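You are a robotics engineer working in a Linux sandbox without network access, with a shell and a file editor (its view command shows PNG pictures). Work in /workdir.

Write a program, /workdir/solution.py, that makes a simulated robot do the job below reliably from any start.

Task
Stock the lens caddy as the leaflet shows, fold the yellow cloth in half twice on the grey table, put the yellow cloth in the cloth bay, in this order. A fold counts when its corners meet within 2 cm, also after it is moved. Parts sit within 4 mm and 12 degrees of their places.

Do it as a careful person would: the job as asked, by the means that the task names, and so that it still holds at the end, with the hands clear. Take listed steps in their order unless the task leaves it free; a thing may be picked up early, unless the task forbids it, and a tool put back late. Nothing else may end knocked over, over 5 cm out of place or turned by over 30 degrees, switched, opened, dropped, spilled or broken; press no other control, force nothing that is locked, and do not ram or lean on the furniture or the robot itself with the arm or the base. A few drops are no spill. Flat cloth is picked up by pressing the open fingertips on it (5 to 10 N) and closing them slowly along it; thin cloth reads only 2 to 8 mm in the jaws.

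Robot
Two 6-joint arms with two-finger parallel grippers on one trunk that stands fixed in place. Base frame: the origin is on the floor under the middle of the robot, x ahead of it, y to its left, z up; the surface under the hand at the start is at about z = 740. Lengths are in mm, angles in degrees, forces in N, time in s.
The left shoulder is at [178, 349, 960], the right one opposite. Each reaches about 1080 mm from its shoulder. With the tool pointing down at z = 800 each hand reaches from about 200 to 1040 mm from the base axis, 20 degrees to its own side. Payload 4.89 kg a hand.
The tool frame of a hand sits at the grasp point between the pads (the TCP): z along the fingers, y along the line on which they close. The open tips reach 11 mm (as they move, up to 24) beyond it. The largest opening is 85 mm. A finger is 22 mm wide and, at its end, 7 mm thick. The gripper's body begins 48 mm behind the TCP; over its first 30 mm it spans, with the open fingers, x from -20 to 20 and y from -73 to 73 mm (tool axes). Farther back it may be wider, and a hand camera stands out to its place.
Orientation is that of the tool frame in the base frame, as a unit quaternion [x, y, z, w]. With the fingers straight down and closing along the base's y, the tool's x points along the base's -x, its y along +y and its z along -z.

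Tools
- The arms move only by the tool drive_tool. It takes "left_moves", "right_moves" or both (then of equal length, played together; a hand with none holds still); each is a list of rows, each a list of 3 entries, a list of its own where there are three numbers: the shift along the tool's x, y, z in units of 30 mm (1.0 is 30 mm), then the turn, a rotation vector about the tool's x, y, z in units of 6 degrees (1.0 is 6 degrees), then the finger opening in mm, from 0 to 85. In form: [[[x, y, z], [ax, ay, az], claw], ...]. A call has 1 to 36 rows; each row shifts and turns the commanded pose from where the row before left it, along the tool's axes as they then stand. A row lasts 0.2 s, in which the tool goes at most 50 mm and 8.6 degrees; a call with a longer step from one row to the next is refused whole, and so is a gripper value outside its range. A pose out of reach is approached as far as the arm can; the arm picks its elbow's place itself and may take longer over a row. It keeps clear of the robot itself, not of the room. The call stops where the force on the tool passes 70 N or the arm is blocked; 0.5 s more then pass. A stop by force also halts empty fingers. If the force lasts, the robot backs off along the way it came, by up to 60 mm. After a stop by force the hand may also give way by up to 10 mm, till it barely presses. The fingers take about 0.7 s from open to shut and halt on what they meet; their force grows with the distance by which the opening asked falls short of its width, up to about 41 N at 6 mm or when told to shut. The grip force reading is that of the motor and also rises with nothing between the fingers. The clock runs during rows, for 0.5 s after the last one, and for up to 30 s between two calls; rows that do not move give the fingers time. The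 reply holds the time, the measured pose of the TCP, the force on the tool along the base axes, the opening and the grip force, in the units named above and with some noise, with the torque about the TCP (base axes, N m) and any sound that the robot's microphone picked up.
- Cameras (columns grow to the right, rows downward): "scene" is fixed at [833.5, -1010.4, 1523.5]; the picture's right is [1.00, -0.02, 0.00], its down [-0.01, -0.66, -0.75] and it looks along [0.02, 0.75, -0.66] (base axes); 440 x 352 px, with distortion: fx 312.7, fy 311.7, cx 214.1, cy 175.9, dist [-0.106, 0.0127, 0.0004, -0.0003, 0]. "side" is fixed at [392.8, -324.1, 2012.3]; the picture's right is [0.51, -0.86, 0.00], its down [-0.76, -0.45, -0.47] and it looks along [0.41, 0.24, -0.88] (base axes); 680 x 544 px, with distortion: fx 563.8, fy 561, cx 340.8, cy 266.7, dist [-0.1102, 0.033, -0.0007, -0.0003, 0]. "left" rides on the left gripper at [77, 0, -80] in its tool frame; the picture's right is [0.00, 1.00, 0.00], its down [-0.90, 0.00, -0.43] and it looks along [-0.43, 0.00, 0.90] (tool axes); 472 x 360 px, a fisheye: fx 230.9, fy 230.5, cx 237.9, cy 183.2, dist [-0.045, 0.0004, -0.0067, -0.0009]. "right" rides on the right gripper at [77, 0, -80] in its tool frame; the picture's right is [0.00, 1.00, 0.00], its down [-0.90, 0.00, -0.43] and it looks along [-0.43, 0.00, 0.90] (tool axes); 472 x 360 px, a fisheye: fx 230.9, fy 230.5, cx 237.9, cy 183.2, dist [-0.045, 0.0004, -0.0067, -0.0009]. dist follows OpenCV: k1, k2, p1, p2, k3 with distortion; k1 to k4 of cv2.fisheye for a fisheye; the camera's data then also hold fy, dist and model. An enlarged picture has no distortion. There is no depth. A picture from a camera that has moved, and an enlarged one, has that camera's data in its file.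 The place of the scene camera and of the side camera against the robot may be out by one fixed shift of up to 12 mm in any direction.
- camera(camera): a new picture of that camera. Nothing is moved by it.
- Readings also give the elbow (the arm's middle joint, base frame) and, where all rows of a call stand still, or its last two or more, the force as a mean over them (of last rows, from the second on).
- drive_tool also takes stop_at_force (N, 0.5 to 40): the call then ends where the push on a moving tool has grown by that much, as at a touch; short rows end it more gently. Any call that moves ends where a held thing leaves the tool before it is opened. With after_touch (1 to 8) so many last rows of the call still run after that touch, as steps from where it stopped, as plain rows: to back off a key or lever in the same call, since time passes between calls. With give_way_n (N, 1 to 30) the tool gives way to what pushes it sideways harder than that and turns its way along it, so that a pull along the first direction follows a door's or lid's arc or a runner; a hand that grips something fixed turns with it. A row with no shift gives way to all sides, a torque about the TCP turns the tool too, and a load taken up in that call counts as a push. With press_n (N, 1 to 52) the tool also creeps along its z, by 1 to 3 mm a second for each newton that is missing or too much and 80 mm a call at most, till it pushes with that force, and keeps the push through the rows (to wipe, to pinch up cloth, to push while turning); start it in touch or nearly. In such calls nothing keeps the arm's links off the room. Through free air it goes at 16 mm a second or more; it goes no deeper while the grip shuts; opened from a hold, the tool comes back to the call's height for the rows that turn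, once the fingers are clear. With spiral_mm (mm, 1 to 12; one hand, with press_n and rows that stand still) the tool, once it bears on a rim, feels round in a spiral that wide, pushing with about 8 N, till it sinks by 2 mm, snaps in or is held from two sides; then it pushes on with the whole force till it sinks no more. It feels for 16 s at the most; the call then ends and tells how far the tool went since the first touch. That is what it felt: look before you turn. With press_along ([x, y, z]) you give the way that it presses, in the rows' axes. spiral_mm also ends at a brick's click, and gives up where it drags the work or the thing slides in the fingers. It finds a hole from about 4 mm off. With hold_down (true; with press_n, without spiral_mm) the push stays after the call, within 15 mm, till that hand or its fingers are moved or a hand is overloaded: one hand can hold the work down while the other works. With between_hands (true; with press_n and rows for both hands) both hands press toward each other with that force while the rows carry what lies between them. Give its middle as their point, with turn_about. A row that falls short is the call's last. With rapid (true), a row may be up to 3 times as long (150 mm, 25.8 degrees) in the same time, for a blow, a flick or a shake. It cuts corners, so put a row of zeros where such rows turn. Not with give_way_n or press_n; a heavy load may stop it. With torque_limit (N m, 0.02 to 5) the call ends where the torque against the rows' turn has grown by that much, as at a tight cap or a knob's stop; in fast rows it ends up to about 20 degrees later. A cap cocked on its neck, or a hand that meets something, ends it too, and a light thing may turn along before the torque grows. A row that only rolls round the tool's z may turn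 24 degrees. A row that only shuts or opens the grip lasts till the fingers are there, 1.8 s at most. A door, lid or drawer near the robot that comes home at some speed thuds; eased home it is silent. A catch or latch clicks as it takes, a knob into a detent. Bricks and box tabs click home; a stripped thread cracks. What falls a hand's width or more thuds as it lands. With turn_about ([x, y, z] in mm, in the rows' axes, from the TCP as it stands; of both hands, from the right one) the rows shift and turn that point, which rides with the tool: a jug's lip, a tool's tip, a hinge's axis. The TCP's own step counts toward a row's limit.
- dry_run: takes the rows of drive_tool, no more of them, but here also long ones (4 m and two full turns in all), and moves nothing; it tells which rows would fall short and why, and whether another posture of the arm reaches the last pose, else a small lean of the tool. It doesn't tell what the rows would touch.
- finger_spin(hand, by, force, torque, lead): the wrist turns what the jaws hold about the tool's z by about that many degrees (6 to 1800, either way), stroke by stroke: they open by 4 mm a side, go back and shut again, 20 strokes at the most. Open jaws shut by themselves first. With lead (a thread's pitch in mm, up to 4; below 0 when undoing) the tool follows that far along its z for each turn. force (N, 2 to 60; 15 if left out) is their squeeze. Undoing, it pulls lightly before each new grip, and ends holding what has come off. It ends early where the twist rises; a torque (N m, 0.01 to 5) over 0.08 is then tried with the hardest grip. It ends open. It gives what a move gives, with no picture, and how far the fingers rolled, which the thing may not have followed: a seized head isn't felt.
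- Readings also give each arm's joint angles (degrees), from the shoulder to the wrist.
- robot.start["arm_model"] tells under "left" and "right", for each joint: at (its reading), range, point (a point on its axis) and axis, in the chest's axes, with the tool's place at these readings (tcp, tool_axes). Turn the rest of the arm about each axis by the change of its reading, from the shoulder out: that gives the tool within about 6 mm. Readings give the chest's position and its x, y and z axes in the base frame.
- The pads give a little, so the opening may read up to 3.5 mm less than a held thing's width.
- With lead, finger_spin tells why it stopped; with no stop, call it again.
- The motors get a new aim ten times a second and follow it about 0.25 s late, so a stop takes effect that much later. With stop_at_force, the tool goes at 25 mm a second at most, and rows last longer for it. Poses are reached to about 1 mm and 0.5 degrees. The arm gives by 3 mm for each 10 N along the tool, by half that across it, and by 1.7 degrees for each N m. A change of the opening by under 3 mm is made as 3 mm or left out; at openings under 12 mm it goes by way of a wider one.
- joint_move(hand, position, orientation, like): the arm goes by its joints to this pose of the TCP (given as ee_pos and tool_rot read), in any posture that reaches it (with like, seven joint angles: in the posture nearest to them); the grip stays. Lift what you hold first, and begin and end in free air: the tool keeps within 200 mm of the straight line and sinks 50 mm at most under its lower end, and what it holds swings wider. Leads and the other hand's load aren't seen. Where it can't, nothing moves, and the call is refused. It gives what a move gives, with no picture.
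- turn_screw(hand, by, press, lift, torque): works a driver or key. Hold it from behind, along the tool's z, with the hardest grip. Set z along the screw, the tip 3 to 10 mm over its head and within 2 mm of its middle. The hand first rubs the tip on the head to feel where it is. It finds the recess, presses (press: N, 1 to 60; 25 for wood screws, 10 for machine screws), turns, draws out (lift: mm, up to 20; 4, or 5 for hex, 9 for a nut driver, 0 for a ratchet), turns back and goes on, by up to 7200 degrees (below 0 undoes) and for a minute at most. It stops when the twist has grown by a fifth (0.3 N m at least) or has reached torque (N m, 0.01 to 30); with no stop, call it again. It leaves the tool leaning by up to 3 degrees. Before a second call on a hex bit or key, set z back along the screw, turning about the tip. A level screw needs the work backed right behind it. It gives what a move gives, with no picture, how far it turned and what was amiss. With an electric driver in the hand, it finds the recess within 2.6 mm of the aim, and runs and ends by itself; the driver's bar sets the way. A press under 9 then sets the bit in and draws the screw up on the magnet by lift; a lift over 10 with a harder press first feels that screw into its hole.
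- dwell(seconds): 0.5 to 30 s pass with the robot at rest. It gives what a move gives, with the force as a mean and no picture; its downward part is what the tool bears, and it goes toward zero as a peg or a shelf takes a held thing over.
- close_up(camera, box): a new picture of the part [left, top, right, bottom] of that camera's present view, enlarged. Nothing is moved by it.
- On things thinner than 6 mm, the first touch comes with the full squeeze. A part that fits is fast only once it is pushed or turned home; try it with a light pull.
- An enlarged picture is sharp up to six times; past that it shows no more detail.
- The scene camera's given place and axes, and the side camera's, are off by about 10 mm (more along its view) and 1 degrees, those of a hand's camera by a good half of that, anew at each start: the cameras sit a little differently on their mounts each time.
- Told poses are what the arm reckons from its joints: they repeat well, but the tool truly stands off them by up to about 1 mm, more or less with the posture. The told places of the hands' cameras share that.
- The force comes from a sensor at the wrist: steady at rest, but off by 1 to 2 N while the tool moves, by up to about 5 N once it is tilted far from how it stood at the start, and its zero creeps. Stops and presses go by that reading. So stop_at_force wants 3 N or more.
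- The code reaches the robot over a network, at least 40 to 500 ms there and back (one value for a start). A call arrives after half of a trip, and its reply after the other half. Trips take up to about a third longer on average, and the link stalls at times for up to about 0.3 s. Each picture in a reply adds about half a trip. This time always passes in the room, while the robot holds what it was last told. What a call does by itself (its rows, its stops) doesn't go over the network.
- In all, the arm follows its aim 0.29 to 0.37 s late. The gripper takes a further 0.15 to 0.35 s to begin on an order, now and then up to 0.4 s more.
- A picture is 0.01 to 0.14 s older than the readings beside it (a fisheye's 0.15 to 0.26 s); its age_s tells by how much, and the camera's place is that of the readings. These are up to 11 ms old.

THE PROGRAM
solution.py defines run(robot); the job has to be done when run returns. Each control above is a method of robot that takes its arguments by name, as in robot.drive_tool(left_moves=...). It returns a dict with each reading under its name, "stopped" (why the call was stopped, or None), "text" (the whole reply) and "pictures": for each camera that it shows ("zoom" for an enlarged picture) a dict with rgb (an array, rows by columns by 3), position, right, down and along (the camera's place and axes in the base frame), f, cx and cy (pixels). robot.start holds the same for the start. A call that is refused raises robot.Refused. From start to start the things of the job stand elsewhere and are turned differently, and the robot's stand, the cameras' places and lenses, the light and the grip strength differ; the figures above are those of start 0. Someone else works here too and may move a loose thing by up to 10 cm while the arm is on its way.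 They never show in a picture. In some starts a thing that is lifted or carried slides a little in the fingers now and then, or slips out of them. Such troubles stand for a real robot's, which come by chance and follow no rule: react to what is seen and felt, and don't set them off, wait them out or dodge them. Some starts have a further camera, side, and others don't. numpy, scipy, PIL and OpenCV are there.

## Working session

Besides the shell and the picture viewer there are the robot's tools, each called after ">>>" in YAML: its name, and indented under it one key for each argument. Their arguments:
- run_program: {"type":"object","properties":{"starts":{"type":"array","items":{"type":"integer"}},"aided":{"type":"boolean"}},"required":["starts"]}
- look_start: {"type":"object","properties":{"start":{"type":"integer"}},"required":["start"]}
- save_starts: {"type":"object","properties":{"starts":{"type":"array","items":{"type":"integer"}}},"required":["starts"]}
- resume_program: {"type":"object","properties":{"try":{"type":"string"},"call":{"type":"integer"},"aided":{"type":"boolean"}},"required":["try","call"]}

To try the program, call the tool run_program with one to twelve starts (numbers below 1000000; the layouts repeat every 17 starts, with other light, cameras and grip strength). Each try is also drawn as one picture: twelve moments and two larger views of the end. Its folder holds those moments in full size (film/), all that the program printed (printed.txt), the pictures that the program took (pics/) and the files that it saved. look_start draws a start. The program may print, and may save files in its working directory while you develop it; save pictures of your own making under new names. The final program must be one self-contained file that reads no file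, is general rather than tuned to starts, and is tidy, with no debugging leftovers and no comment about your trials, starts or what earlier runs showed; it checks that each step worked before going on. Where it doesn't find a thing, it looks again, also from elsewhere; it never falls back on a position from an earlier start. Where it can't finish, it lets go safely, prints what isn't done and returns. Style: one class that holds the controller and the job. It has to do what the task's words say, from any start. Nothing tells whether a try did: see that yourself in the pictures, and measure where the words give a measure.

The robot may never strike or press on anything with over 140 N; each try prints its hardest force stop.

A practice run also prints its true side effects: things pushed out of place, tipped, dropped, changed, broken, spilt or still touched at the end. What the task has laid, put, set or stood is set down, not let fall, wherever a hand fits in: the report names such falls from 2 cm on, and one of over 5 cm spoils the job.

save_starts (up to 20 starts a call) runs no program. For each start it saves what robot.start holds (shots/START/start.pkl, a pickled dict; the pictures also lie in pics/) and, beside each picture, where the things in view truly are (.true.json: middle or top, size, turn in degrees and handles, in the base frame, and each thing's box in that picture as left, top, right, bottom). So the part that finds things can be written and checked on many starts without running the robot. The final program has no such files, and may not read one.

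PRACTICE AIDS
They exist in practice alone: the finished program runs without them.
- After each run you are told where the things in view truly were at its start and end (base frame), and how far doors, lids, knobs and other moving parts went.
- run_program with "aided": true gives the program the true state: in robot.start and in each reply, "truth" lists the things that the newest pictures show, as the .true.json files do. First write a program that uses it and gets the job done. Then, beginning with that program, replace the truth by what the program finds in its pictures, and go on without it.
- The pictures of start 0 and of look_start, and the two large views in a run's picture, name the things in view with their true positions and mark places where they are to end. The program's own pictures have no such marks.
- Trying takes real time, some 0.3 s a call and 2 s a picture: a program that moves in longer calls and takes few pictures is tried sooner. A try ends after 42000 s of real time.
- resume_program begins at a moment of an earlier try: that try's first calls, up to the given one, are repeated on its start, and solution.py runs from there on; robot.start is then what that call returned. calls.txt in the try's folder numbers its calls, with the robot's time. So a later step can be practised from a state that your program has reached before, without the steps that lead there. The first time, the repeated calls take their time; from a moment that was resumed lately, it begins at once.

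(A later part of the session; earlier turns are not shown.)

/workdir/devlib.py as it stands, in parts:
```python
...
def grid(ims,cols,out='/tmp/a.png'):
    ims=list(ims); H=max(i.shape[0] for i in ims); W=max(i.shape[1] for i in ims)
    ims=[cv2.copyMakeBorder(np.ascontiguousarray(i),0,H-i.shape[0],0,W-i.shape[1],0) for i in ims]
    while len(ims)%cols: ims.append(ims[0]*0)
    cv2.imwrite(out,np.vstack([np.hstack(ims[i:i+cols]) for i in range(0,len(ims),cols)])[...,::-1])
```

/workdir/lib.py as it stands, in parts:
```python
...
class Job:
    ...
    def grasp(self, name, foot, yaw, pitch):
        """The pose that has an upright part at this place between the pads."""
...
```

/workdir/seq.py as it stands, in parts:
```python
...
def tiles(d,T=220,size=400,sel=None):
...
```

>>> run_program:
  starts: [34,35,36,37,46,47,38,41,44,48,50,51]
  aided: true

```text
start 34: the program ran to its end; ended at 1696 s after 682 calls; force stops 0; side effects: none; picture: runs/043_start34/film.png
truly, at the start (base frame, mm): lens caddy middle [888.0, 132.0, 754.0], turned -106.0 degrees; spare lens middle [679.0, 311.0, 761.0], turned 109.0 degrees; air blower middle [642.0, 235.0, 789.0], turned 8.0 degrees; wipes tin middle [851.0, 449.0, 768.0], turned 130.0 degrees; lens fluid bottle middle [952.0, 482.0, 780.0], turned 16.0 degrees; swab tube middle [1010.0, 310.0, 778.0], turned 74.0 degrees; lens brush middle [784.0, 340.0, 778.0], turned 14.0 degrees; inspection torch middle [857.0, 318.0, 777.0], turned 77.0 degrees; yellow cloth middle [820.0, -127.0, 756.0], its own corners [[799.0, -12.0, 742.0], [812.0, -98.0, 741.0], [911.0, -201.0, 741.0], [759.0, -139.0, 741.0]], 26% lying open; grey table top [849.0, -55.0, 740.0], turned -90.0 degrees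; cloth bay top [955.0, 113.0, 744.0], turned -106.0 degrees
truly, at the end (base frame, mm): lens caddy middle [888.0, 131.0, 754.0], turned -106.0 degrees; spare lens middle [850.0, 199.0, 765.0], turned 135.0 degrees; air blower middle [834.0, 136.0, 793.0], turned 52.0 degrees; wipes tin middle [818.0, 84.0, 772.0], turned 44.0 degrees; lens fluid bottle middle [786.0, 226.0, 784.0], turned 99.0 degrees; swab tube middle [772.0, 179.0, 782.0], turned 117.0 degrees; lens brush middle [762.0, 138.0, 782.0], turned -111.0 degrees; inspection torch middle [751.0, 100.0, 781.0], turned -10.0 degrees; yellow cloth middle [803.0, -89.0, 743.0], its own corners [[713.0, -200.0, 741.0], [713.0, 38.0, 741.0], [739.0, -9.0, 743.0], [831.0, -237.0, 743.0]], 58% lying open; grey table top [849.0, -55.0, 740.0], turned -90.0 degrees; cloth bay top [955.0, 113.0, 744.0], turned -106.0 degrees; leaflet middle [990.0, -433.0, 873.0], turned -91.0 degrees

start 35: the program ran to its end; ended at 1725 s after 722 calls; force stops 0; side effects: none; picture: runs/043_start35/film.png
truly, at the start (base frame, mm): lens caddy middle [747.0, 116.0, 754.0], turned -105.0 degrees; spare lens middle [621.0, 337.0, 761.0], turned -152.0 degrees; air blower middle [508.0, 125.0, 789.0], turned -51.0 degrees; wipes tin middle [744.0, 332.0, 768.0], turned -39.0 degrees; lens fluid bottle middle [516.0, 258.0, 780.0], turned 106.0 degrees; swab tube middle [533.0, 204.0, 778.0], turned -127.0 degrees; lens brush middle [687.0, 279.0, 778.0], turned 57.0 degrees; inspection torch middle [868.0, 274.0, 777.0], turned -145.0 degrees; yellow cloth middle [609.0, -264.0, 754.0], its own corners [[617.0, -139.0, 742.0], [644.0, -228.0, 741.0], [659.0, -372.0, 741.0], [596.0, -252.0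, 778.0]], 21% lying open; grey table top [699.0, -155.0, 740.0], turned -90.0 degrees; cloth bay top [813.0, 98.0, 744.0], turned -105.0 degrees
truly, at the end (base frame, mm): lens caddy middle [747.0, 116.0, 754.0], turned -105.0 degrees; spare lens middle [708.0, 183.0, 765.0], turned -106.0 degrees; air blower middle [691.0, 119.0, 793.0], turned -66.0 degrees; wipes tin middle [677.0, 68.0, 772.0], turned -122.0 degrees; lens fluid bottle middle [642.0, 209.0, 784.0], turned -148.0 degrees; swab tube middle [631.0, 162.0, 782.0], turned 171.0 degrees; lens brush middle [619.0, 121.0, 782.0], turned 112.0 degrees; inspection torch middle [609.0, 82.0, 781.0], turned -104.0 degrees; yellow cloth middle [569.0, -278.0, 749.0], its own corners [[637.0, -269.0, 745.0], [619.0, -287.0, 741.0], [650.0, -290.0, 750.0], [637.0, -281.0, 755.0]], 24% lying open; grey table top [699.0, -155.0, 740.0], turned -90.0 degrees; cloth bay top [813.0, 98.0, 744.0], turned -105.0 degrees; leaflet middle [843.0, -525.0, 873.0], turned -90.0 degrees

start 36: the program ran to its end; ended at 1738 s after 709 calls; force stops 0; side effects: none; picture: runs/043_start36/film.png
truly, at the start (base frame, mm): lens caddy middle [814.0, 152.0, 754.0], turned -91.0 degrees; spare lens middle [566.0, 1.0, 761.0], turned -147.0 degrees; air blower middle [735.0, -4.0, 789.0], turned 119.0 degrees; wipes tin middle [647.0, 381.0, 768.0], turned -11.0 degrees; lens fluid bottle middle [581.0, 194.0, 780.0], turned -120.0 degrees; swab tube middle [595.0, 300.0, 778.0], turned -64.0 degrees; lens brush middle [785.0, 368.0, 778.0], turned -169.0 degrees; inspection torch middle [861.0, 303.0, 777.0], turned -105.0 degrees; yellow cloth middle [665.0, -258.0, 756.0], its own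 corners [[654.0, -147.0, 743.0], [656.0, -233.0, 741.0], [717.0, -368.0, 743.0], [676.0, -225.0, 764.0]], 25% lying open; grey table top [749.0, -155.0, 740.0], turned -90.0 degrees; cloth bay top [883.0, 150.0, 744.0], turned -91.0 degrees; leaflet middle [893.0, -525.0, 873.0], turned -90.0 degrees
truly, at the end (base frame, mm): lens caddy middle [814.0, 152.0, 754.0], turned -91.0 degrees; spare lens middle [761.0, 209.0, 765.0], turned 174.0 degrees; air blower middle [760.0, 143.0, 793.0], turned 90.0 degrees; wipes tin middle [758.0, 90.0, 772.0], turned -76.0 degrees; lens fluid bottle middle [692.0, 219.0, 784.0], turned 163.0 degrees; swab tube middle [690.0, 169.0, 782.0], turned -126.0 degrees; lens brush middle [690.0, 129.0, 782.0], turned 81.0 degrees; inspection torch middle [687.0, 87.0, 781.0], turned -174.0 degrees; yellow cloth middle [657.0, -159.0, 742.0], its own corners [[549.0, -295.0, 741.0], [522.0, -52.0, 741.0], [770.0, -21.0, 741.0], [793.0, -262.0, 744.0]], 94% lying open; grey table top [749.0, -155.0, 740.0], turned -90.0 degrees; cloth bay top [883.0, 150.0, 744.0], turned -91.0 degrees; leaflet middle [893.0, -525.0, 873.0], turned -90.0 degrees

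start 37: the program ran to its end; ended at 1762 s after 827 calls; force stops 0; side effects: none; picture: runs/043_start37/film.png
truly, at the start (base frame, mm): lens caddy middle [835.0, 209.0, 754.0], turned 176.0 degrees; spare lens middle [625.0, 73.0, 761.0], turned -116.0 degrees; air blower middle [813.0, 422.0, 789.0], turned 110.0 degrees; wipes tin middle [602.0, 405.0, 768.0], turned 57.0 degrees; lens fluid bottle middle [791.0, 492.0, 780.0], turned 76.0 degrees; swab tube middle [879.0, 474.0, 778.0], turned 68.0 degrees; lens brush middle [743.0, 431.0, 778.0], turned 92.0 degrees; inspection torch middle [681.0, 417.0, 777.0], turned 58.0 degrees; yellow cloth middle [739.0, -146.0, 756.0], its own corners [[701.0, -50.0, 741.0], [745.0, -137.0, 741.0], [813.0, -233.0, 741.0], [791.0, -96.0, 741.0]], 30% lying open; grey table top [799.0, -55.0, 740.0], turned -90.0 degrees; cloth bay top [830.0, 140.0, 744.0], turned 176.0 degrees
truly, at the end (base frame, mm): lens caddy middle [833.0, 218.0, 754.0], turned 175.0 degrees; spare lens middle [893.0, 266.0, 765.0], turned -114.0 degrees; air blower middle [828.0, 272.0, 793.0], turned 130.0 degrees; wipes tin middle [774.0, 277.0, 772.0], turned 42.0 degrees; lens fluid bottle middle [908.0, 335.0, 784.0], turned 51.0 degrees; swab tube middle [859.0, 340.0, 782.0], turned 66.0 degrees; lens brush middle [818.0, 344.0, 782.0], turned 61.0 degrees; inspection torch middle [776.0, 346.0, 781.0], turned 49.0 degrees; yellow cloth middle [700.0, -94.0, 743.0], its own corners [[813.0, 32.0, 741.0], [581.0, -20.0, 741.0], [573.0, -172.0, 741.0], [813.0, -216.0, 744.0]], 79% lying open; grey table top [799.0, -55.0, 740.0], turned -90.0 degrees; cloth bay top [827.0, 149.0, 744.0], turned 175.0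 degrees; leaflet middle [944.0, -425.0, 873.0], turned -90.0 degrees

start 46: the program ran to its end; ended at 1877 s after 874 calls; force stops 0; side effects: care brush on the floor; picture: runs/043_start46/film.png
truly, at the start (base frame, mm): lens caddy middle [828.0, 35.0, 754.0], turned -146.0 degrees; spare lens middle [610.0, -14.0, 761.0], turned -55.0 degrees; air blower middle [614.0, 171.0, 789.0], turned 38.0 degrees; wipes tin middle [817.0, 261.0, 768.0], turned -158.0 degrees; lens fluid bottle middle [666.0, 324.0, 780.0], turned -62.0 degrees; swab tube middle [774.0, 315.0, 778.0], turned -155.0 degrees; lens brush middle [699.0, 277.0, 778.0], turned -174.0 degrees; inspection torch middle [839.0, 317.0, 777.0], turned 9.0 degrees; yellow cloth middle [770.0, -277.0, 756.0], its own corners [[749.0, -162.0, 742.0], [762.0, -248.0, 741.0], [861.0, -351.0, 741.0], [709.0, -289.0, 741.0]], 26% lying open; grey table top [799.0, -205.0, 740.0], turned -90.0 degrees; cloth bay top [867.0, -22.0, 744.0], turned -146.0 degrees; leaflet middle [943.0, -575.0, 873.0], turned -90.0 degrees
truly, at the end (base frame, mm): lens caddy middle [828.0, 35.0, 754.0], turned -146.0 degrees; spare lens middle [843.0, 110.0, 765.0], turned -10.0 degrees; air blower middle [789.0, 74.0, 793.0], turned 44.0 degrees; wipes tin middle [745.0, 43.0, 772.0], turned -95.0 degrees; lens fluid bottle middle [811.0, 173.0, 784.0], turned -14.0 degrees; swab tube middle [770.0, 145.0, 782.0], turned -108.0 degrees; lens brush middle [409.0, 212.0, 9.0], turned -47.0 degrees; inspection torch middle [702.0, 99.0, 781.0], turned -8.0 degrees; yellow cloth middle [714.0, -274.0, 742.0], its own corners [[587.0, -150.0, 741.0], [595.0, -394.0, 748.0], [843.0,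 -395.0, 741.0], [838.0, -157.0, 746.0]], 94% lying open; grey table top [799.0, -205.0, 740.0], turned -90.0 degrees; cloth bay top [867.0, -22.0, 744.0], turned -146.0 degrees; leaflet middle [943.0, -575.0, 873.0], turned -90.0 degrees

start 47: the program ran to its end; ended at 1739 s after 863 calls; force stops 0; side effects: none; picture: runs/043_start47/film.png
truly, at the start (base frame, mm): lens caddy middle [849.0, 214.0, 754.0], turned -86.0 degrees; spare lens middle [620.0, 156.0, 761.0], turned -5.0 degrees; air blower middle [842.0, 9.0, 789.0], turned 160.0 degrees; wipes tin middle [877.0, 406.0, 768.0], turned -119.0 degrees; lens fluid bottle middle [691.0, -8.0, 780.0], turned -122.0 degrees; swab tube middle [812.0, 375.0, 778.0], turned 122.0 degrees; lens brush middle [603.0, 360.0, 778.0], turned 131.0 degrees; inspection torch middle [570.0, 284.0, 777.0], turned 117.0 degrees; yellow cloth middle [721.0, -200.0, 753.0], its own corners [[715.0, -86.0, 742.0], [739.0, -167.0, 741.0], [782.0, -283.0, 741.0], [691.0, -196.0, 769.0]], 23% lying open; grey table top [799.0, -105.0, 740.0], turned -90.0 degrees; cloth bay top [918.0, 220.0, 744.0], turned -86.0 degrees
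truly, at the end (base frame, mm): lens caddy middle [848.0, 215.0, 754.0], turned -86.0 degrees; spare lens middle [789.0, 267.0, 765.0], turned -54.0 degrees; air blower middle [795.0, 201.0, 793.0], turned 128.0 degrees; wipes tin middle [799.0, 147.0, 772.0], turned -177.0 degrees; lens fluid bottle middle [720.0, 270.0, 784.0], turned 160.0 degrees; swab tube middle [723.0, 220.0, 782.0], turned 70.0 degrees; lens brush middle [727.0, 180.0, 782.0], turned 24.0 degrees; inspection torch middle [730.0, 138.0, 781.0], turned 148.0 degrees; yellow cloth middle [667.0, -41.0, 744.0], its own corners [[789.0, 43.0, 741.0], [736.0, -192.0, 747.0], [680.0, -111.0, 744.0], [614.0, 39.0, 741.0]], 67% lying open; grey table top [799.0, -105.0, 740.0], turned -90.0 degrees; cloth bay top [917.0, 221.0, 744.0], turned -86.0 degrees; leaflet middle [943.0, -475.0, 873.0], turned -90.0 degrees

start 38: the program ran to its end; ended at 2292 s after 998 calls; force stops 0; side effects: none; picture: runs/043_start38/film.png
truly, at the start (base frame, mm): lens caddy middle [705.0, 203.0, 754.0], turned -89.0 degrees; spare lens middle [494.0, 17.0, 761.0], turned -1.0 degrees; air blower middle [477.0, 405.0, 789.0], turned 8.0 degrees; wipes tin middle [457.0, 327.0, 768.0], turned 104.0 degrees; lens fluid bottle middle [596.0, -21.0, 780.0], turned 26.0 degrees; swab tube middle [589.0, 65.0, 778.0], turned 51.0 degrees; lens brush middle [448.0, 172.0, 778.0], turned -138.0 degrees; inspection torch middle [513.0, 321.0, 777.0], turned -152.0 degrees; yellow cloth middle [551.0, -170.0, 754.0], its own corners [[542.0, -52.0, 743.0], [558.0, -146.0, 741.0], [599.0, -256.0, 741.0], [588.0, -156.0, 741.0]], 30% lying open; grey table top [649.0, -105.0, 740.0],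 turned -90.0 degrees; cloth bay top [774.0, 203.0, 744.0], turned -89.0 degrees; leaflet middle [793.0, -475.0, 873.0], turned -90.0 degrees
truly, at the end (base frame, mm): lens caddy middle [705.0, 203.0, 754.0], turned -89.0 degrees; spare lens middle [688.0, 386.0, 761.0], turned 34.0 degrees; air blower middle [651.0, 191.0, 793.0], turned -18.0 degrees; wipes tin middle [650.0, 138.0, 772.0], turned 35.0 degrees; lens fluid bottle middle [580.0, 265.0, 784.0], turned 143.0 degrees; swab tube middle [581.0, 217.0, 782.0], turned 16.0 degrees; lens brush middle [582.0, 174.0, 782.0], turned -44.0 degrees; inspection torch middle [581.0, 134.0, 781.0], turned 138.0 degrees; yellow cloth middle [556.0, -23.0, 743.0], its own corners [[669.0, -159.0, 741.0], [681.0, 72.0, 749.0], [450.0, 116.0, 742.0], [420.0, -131.0, 741.0]], 90% lying open; grey table top [649.0, -105.0, 740.0], turned -90.0 degrees; cloth bay top [774.0, 203.0, 744.0], turned -89.0 degrees; leaflet middle [793.0, -475.0, 873.0], turned -90.0 degrees

start 41: the program ran to its end; ended at 1641 s after 676 calls; force stops 0; side effects: none; picture: runs/043_start41/film.png
truly, at the start (base frame, mm): lens caddy middle [692.0, 111.0, 754.0], turned -92.0 degrees; spare lens middle [551.0, -91.0, 761.0], turned 45.0 degrees; air blower middle [458.0, 265.0, 789.0], turned -65.0 degrees; wipes tin middle [638.0, 314.0, 768.0], turned 55.0 degrees; lens fluid bottle middle [461.0, 137.0, 780.0], turned -122.0 degrees; swab tube middle [527.0, 275.0, 778.0], turned -165.0 degrees; lens brush middle [764.0, 288.0, 778.0], turned -108.0 degrees; inspection torch middle [660.0, -79.0, 777.0], turned -178.0 degrees; yellow cloth middle [564.0, -240.0, 756.0], its own corners [[543.0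, -126.0, 741.0], [549.0, -217.0, 741.0], [615.0, -322.0, 741.0], [656.0, -252.0, 741.0]], 29% lying open; grey table top [649.0, -205.0, 740.0], turned -90.0 degrees; cloth bay top [761.0, 109.0, 744.0], turned -92.0 degrees; leaflet middle [793.0, -575.0, 873.0], turned -90.0 degrees
truly, at the end (base frame, mm): lens caddy middle [692.0, 111.0, 754.0], turned -92.0 degrees; spare lens middle [639.0, 167.0, 765.0], turned 8.0 degrees; air blower middle [637.0, 101.0, 793.0], turned -110.0 degrees; wipes tin middle [635.0, 48.0, 772.0], turned -23.0 degrees; lens fluid bottle middle [570.0, 178.0, 784.0], turned 166.0 degrees; swab tube middle [568.0, 129.0, 782.0], turned 139.0 degrees; lens brush middle [567.0, 86.0, 782.0], turned -39.0 degrees; inspection torch middle [565.0, 46.0, 781.0], turned 138.0 degrees; yellow cloth middle [592.0, -210.0, 744.0], its own corners [[462.0, -104.0, 741.0], [499.0, -331.0, 741.0], [678.0, -330.0, 742.0], [701.0, -83.0, 741.0]], 78% lying open; grey table top [649.0, -205.0, 740.0], turned -90.0 degrees; cloth bay top [761.0, 109.0, 744.0], turned -92.0 degrees; leaflet middle [793.0, -575.0, 873.0], turned -90.0 degrees

start 44: the program ran to its end; ended at 1705 s after 777 calls; force stops 0; side effects: none; picture: runs/043_start44/film.png
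truly, at the start (base frame, mm): lens caddy middle [810.0, 168.0, 754.0], turned -91.0 degrees; spare lens middle [570.0, -39.0, 761.0], turned -64.0 degrees; air blower middle [569.0, 117.0, 789.0], turned 112.0 degrees; wipes tin middle [643.0, 316.0, 768.0], turned -83.0 degrees; lens fluid bottle middle [573.0, 295.0, 780.0], turned -93.0 degrees; swab tube middle [794.0, 305.0, 778.0], turned -14.0 degrees; lens brush middle [850.0, 316.0, 778.0], turned -38.0 degrees; inspection torch middle [705.0, 337.0, 777.0], turned 134.0 degrees; yellow cloth middle [666.0, -228.0, 755.0], its own corners [[668.0, -102.0, 741.0], [694.0, -197.0, 741.0], [715.0, -318.0, 741.0], [608.0, -253.0, 767.0]], 23% lying open; grey table top [749.0, -155.0, 740.0], turned -90.0 degrees; cloth bay top [879.0, 166.0, 744.0], turned -91.0 degrees; leaflet middle [893.0, -525.0, 873.0], turned -90.0 degrees
truly, at the end (base frame, mm): lens caddy middle [810.0, 168.0, 754.0], turned -91.0 degrees; spare lens middle [756.0, 224.0, 765.0], turned -98.0 degrees; air blower middle [756.0, 158.0, 793.0], turned 80.0 degrees; wipes tin middle [754.0, 104.0, 772.0], turned -150.0 degrees; lens fluid bottle middle [687.0, 235.0, 784.0], turned 172.0 degrees; swab tube middle [685.0, 186.0, 782.0], turned -74.0 degrees; lens brush middle [685.0, 143.0, 782.0], turned 28.0 degrees; inspection torch middle [684.0, 102.0, 781.0], turned 64.0 degrees; yellow cloth middle [655.0, -68.0, 747.0], its own corners [[528.0, 30.0, 741.0], [554.0, -171.0, 741.0], [773.0, -191.0, 742.0], [702.0, 23.0, 741.0]], 67% lying open; grey table top [749.0, -155.0, 740.0], turned -90.0 degrees; cloth bay top [879.0, 166.0, 744.0], turned -91.0 degrees; leaflet middle [893.0, -525.0, 873.0], turned -90.0 degrees

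start 48: the program ran to its end; ended at 1805 s after 804 calls; force stops 0; side effects: none; picture: runs/043_start48/film.png
truly, at the start (base frame, mm): lens caddy middle [804.0, 162.0, 754.0], turned -87.0 degrees; spare lens middle [812.0, -44.0, 761.0], turned -108.0 degrees; air blower middle [720.0, 374.0, 789.0], turned 106.0 degrees; wipes tin middle [624.0, 15.0, 768.0], turned -72.0 degrees; lens fluid bottle middle [725.0, 303.0, 780.0], turned 89.0 degrees; swab tube middle [870.0, 364.0, 778.0], turned 82.0 degrees; lens brush middle [971.0, 359.0, 778.0], turned -106.0 degrees; inspection torch middle [601.0, 266.0, 777.0], turned -4.0 degrees; yellow cloth middle [731.0, -234.0, 753.0], its own corners [[719.0, -114.0, 742.0], [738.0, -202.0, 741.0], [779.0, -333.0, 741.0], [797.0, -212.0, 742.0]], 31% lying open; grey table top [799.0, -155.0, 740.0], turned -90.0 degrees; cloth bay top [873.0, 166.0, 744.0], turned -87.0 degrees
truly, at the end (base frame, mm): lens caddy middle [804.0, 162.0, 754.0], turned -87.0 degrees; spare lens middle [748.0, 216.0, 765.0], turned -150.0 degrees; air blower middle [751.0, 149.0, 793.0], turned 17.0 degrees; wipes tin middle [753.0, 96.0, 772.0], turned -113.0 degrees; lens fluid bottle middle [678.0, 221.0, 784.0], turned 2.0 degrees; swab tube middle [681.0, 171.0, 782.0], turned 26.0 degrees; lens brush middle [682.0, 129.0, 782.0], turned -45.0 degrees; inspection torch middle [684.0, 89.0, 781.0], turned -69.0 degrees; yellow cloth middle [712.0, -150.0, 742.0], its own corners [[584.0, -29.0, 741.0], [596.0, -278.0, 741.0], [846.0, -268.0, 743.0], [830.0, -27.0, 750.0]], 96% lying open; grey table top [799.0, -155.0, 740.0], turned -90.0 degrees; cloth bay top [873.0, 166.0, 744.0],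 turned -87.0 degrees; leaflet middle [943.0, -525.0, 873.0], turned -90.0 degrees

start 50: the program ran to its end; ended at 2998 s after 1488 calls; force stops 0; side effects: none; picture: runs/043_start50/film.png
truly, at the start (base frame, mm): lens caddy middle [754.0, 225.0, 754.0], turned -79.0 degrees; spare lens middle [754.0, 0.0, 761.0], turned -90.0 degrees; air blower middle [630.0, 28.0, 789.0], turned 76.0 degrees; wipes tin middle [539.0, 305.0, 768.0], turned 178.0 degrees; lens fluid bottle middle [583.0, 388.0, 780.0], turned -85.0 degrees; swab tube middle [848.0, 399.0, 778.0], turned 71.0 degrees; lens brush middle [676.0, 447.0, 778.0], turned 105.0 degrees; inspection torch middle [772.0, 377.0, 777.0], turned 88.0 degrees; yellow cloth middle [655.0, -180.0, 756.0], its own corners [[628.0, -82.0, 741.0], [621.0, -166.0, 741.0], [731.0, -279.0, 741.0], [585.0, -177.0, 741.0]], 29% lying open; grey table top [749.0, -105.0, 740.0], turned -90.0 degrees; cloth bay top [822.0, 239.0, 744.0], turned -79.0 degrees
truly, at the end (base frame, mm): lens caddy middle [754.0, 225.0, 754.0], turned -79.0 degrees; spare lens middle [690.0, 269.0, 765.0], turned -120.0 degrees; air blower middle [704.0, 204.0, 793.0], turned 62.0 degrees; wipes tin middle [713.0, 152.0, 772.0], turned 134.0 degrees; lens fluid bottle middle [620.0, 263.0, 784.0], turned -179.0 degrees; swab tube middle [629.0, 215.0, 782.0], turned 25.0 degrees; lens brush middle [639.0, 174.0, 782.0], turned 169.0 degrees; inspection torch middle [645.0, 135.0, 781.0], turned 26.0 degrees; yellow cloth middle [656.0, -53.0, 742.0], its own corners [[538.0, 77.0, 745.0], [530.0, -174.0, 742.0], [782.0, -178.0, 748.0], [766.0, 50.0, 741.0]], 93% lying open; grey table top [749.0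, -105.0, 740.0], turned -90.0 degrees; cloth bay top [822.0, 239.0, 744.0], turned -79.0 degrees; leaflet middle [893.0, -475.0, 873.0], turned -90.0 degrees

start 51: the program ran to its end; ended at 1680 s after 728 calls; force stops 0; side effects: none; picture: runs/043_start51/film.png
truly, at the start (base frame, mm): lens caddy middle [888.0, 132.0, 754.0], turned -106.0 degrees; spare lens middle [679.0, 311.0, 761.0], turned 109.0 degrees; air blower middle [642.0, 235.0, 789.0], turned 8.0 degrees; wipes tin middle [851.0, 449.0, 768.0], turned 130.0 degrees; lens fluid bottle middle [952.0, 482.0, 780.0], turned 16.0 degrees; swab tube middle [1010.0, 310.0, 778.0], turned 74.0 degrees; lens brush middle [784.0, 340.0, 778.0], turned 14.0 degrees; inspection torch middle [857.0, 318.0, 777.0], turned 77.0 degrees; yellow cloth middle [820.0, -127.0, 756.0], its own corners [[799.0, -12.0, 742.0], [812.0, -98.0, 741.0], [911.0, -201.0, 741.0], [759.0, -139.0, 741.0]], 26% lying open; grey table top [849.0, -55.0, 740.0], turned -90.0 degrees; cloth bay top [955.0, 113.0, 744.0], turned -106.0 degrees
truly, at the end (base frame, mm): lens caddy middle [892.0, 139.0, 754.0], turned -104.0 degrees; spare lens middle [853.0, 205.0, 765.0], turned 162.0 degrees; air blower middle [837.0, 142.0, 793.0], turned -46.0 degrees; wipes tin middle [824.0, 91.0, 772.0], turned 165.0 degrees; lens fluid bottle middle [787.0, 230.0, 784.0], turned -118.0 degrees; swab tube middle [774.0, 183.0, 782.0], turned 106.0 degrees; lens brush middle [764.0, 142.0, 782.0], turned 70.0 degrees; inspection torch middle [755.0, 103.0, 781.0], turned -8.0 degrees; yellow cloth middle [749.0, -176.0, 743.0], its own corners [[637.0, -267.0, 741.0], [630.0, -89.0, 754.0], [859.0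, -36.0, 741.0], [886.0, -287.0, 741.0]], 88% lying open; grey table top [849.0, -55.0, 740.0], turned -90.0 degrees; cloth bay top [959.0, 123.0, 744.0], turned -104.0 degrees; leaflet middle [990.0, -433.0, 873.0], turned -91.0 degrees
```

```bash
cd /workdir; for d in runs/043_start*; do echo "${d: -2} $(grep -E 'STOCKED' $d/log.txt | awk '{print "stk",$5,int($6)}') $(grep -E 'STEP|DONE|UNFIN|CRASH|PAIRS folds [12]' $d/log.txt | awk '/STEP/{s=substr($5,1,1); if($5=="fold_again")s="G"; if($5=="fold_across")s="F"; if($5=="stow")s="S"; if($5=="shake_out") printf "%d ", $7*100; else printf "%s ", s} /DONE/{printf "DONE "} /UNFIN/{printf "UNF "} /CRASH/{printf "CRASH "} /PAIRS folds 1/{a=($8>$10)?$8:$10; b=($13>$15)?$13:$15; printf "(%d) ", (a<b)?a:b} /PAIRS folds 2/{m=$8; if($10>m)m=$10; if($13>m)m=$13; if($15>m)m=$15; if($18>m)m=$18; if($20>m)m=$20; printf "[%d] ", m}')"; done
```

```text
34 stk 7 589 27 45 71 69 98 F (34) G [68] S [68] DONE 20 24 22 32 44 45 44 46 UNF 
35 stk 7 472 21 72 85 91 91 85 95 97 86 95 96 90 90 98 t F (13) G [27] S [32] DONE 21 UNF 
36 stk 7 499 25 64 78 71 78 89 F (14) G [38] S [51] DONE 25 42 55 95 97 96 96 94 93 UNF 
37 stk 7 442 30 59 61 65 68 33 35 71 84 78 85 84 94 87 97 85 86 83 84 84 83 83 UNF 
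38 stk 6 1400 31 53 82 92 92 95 87 95 93 95 94 99 90 UNF 
41 stk 7 478 28 36 46 82 90 98 97 89 80 F (18) G [60] S [82] 28 33 67 19 39 UNF 
44 stk 7 432 23 59 98 94 96 94 99 88 88 88 88 88 F (11) G [32] S [28] DONE 22 31 66 91 26 46 47 48 UNF 
46 stk 6 636 27 47 46 46 47 48 75 t t F (11) G [25] S [35] DONE 26 49 54 87 88 95 96 98 93 95 97 97 UNF 
47 stk 7 590 23 25 63 93 93 86 94 98 99 19 27 39 71 87 99 95 96 92 25 52 UNF 
48 stk 7 442 32 45 88 93 95 98 84 93 91 90 94 95 83 90 99 99 88 88 85 85 98 97 UNF 
50 stk 7 578 31 37 43 64 96 96 95 95 95 95 95 95 95 95 95 95 95 95 95 95 95 95 95 95 95 95 95 95 95 95 95 95 95 95 95 98 98 98 98 98 98 98 98 98 98 98 98 98 98 98 98 98 98 98 98 98 98 98 98 98 98 98 98 98 98 98 98 98 98 98 98 98 98 98 98 98 98 98 98 98 98 98 98 UNF 
51 stk 7 448 27 45 70 87 79 F (15) G [11] S [33] DONE 19 40 44 37 54 92 90 83 97 93 97 UNF 
```

```bash
cd /workdir; cat > sq.py <<'EOF'
from seq import *
# sq.py RUN cols start:first ...
run,cols=sys.argv[1],int(sys.argv[2]); ims=[]
for s in sys.argv[3:]:
    s,a=(s.split(':')+['0'])[:2]; a=int(a)
    t=tiles(f'runs/{run}_start{s}',200,360,lambda i,n:a<=i<a+cols); ims+=t+[t[0]*0]*(cols-len(t))
grid(ims,cols)
EOF
python3 sq.py 043 10 35:3 48:3 48:13 37:8 38:3 46:16 44:2
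```

```text
(no output)
```

View /tmp/a.png

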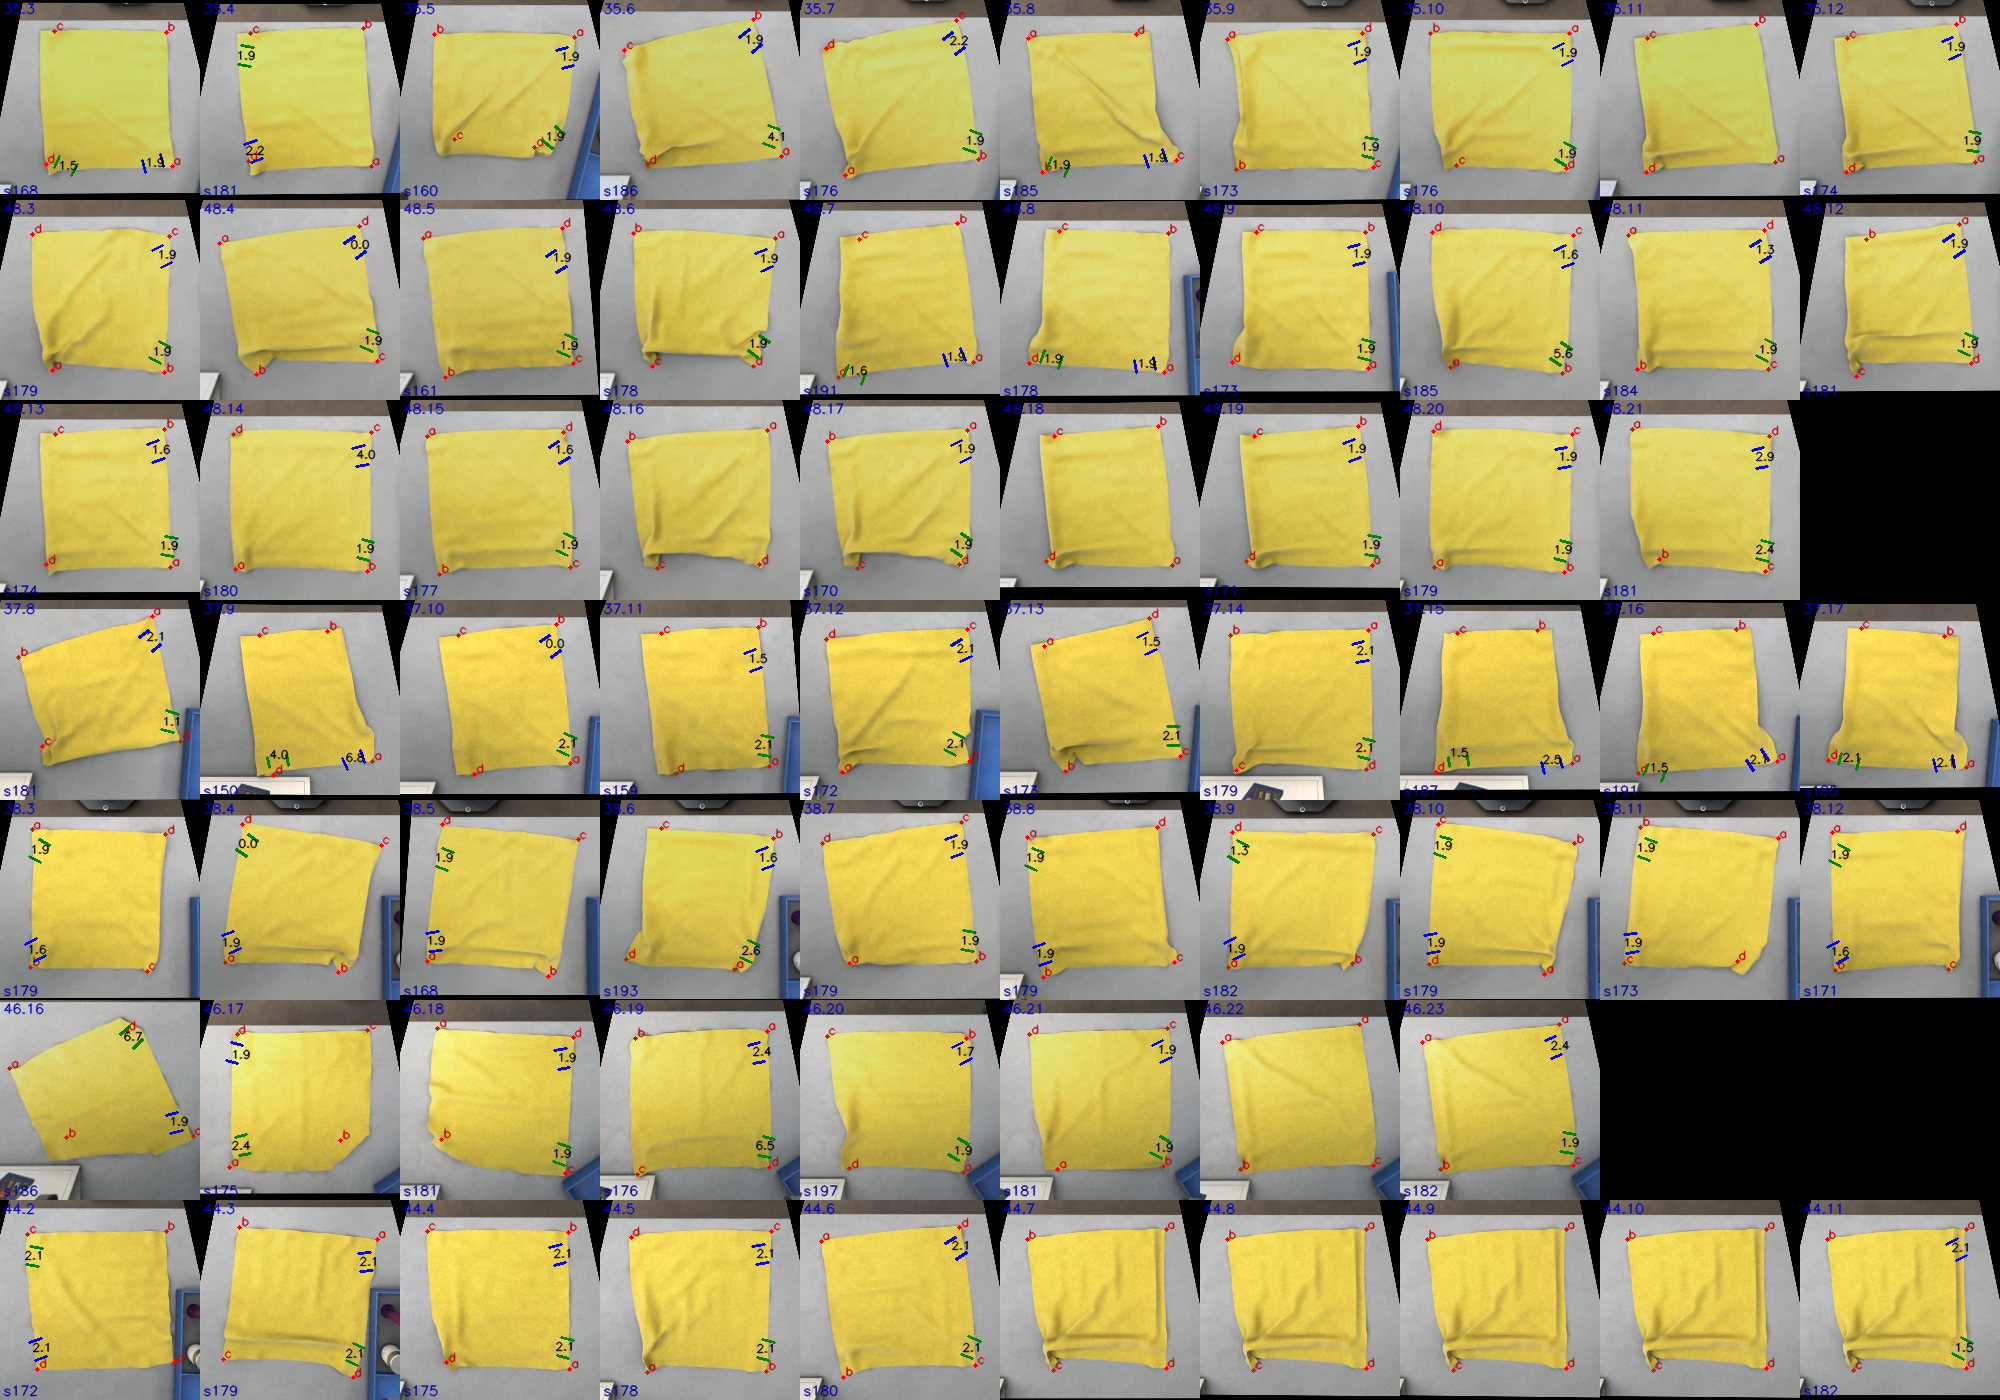

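```bash
cd /workdir
python3 t43.py 330 '043_start*' 2>&1 | tail -3; grep -h -E "SHORT|OTHER IN|NO STANCE|stop " runs/043_start*/log.txt | awk '{print $4,$5,$6,$7,$8,$9,$10,$11,$12}' | cut -c1-60 | sed 's/[0-9.]\+/N/g' | sort | uniq -c | sort -rn | head
```

```text
17
    200 stop stopped in row N (left hand): the force
     88 stop stopped in row N (right hand): the force
      8 stop stopped in row N (left hand): the held
      2 stop stopped in row N (right hand): the held
      2 stop stopped in row N (left hand): it sank
      1 SHORT N [N,N,N,N,N,N] [N,N,N
      1 SHORT N [N,N,N,N,N,-N] [N,N,N
      1 SHORT N [N,N,N,N,-N,N] [N,N,N
      1 SHORT N [N,N,N,N,-N,-N] [N,N,N
      1 SHORT N [N,-N,N,-N,-N,N] [N,-N
```

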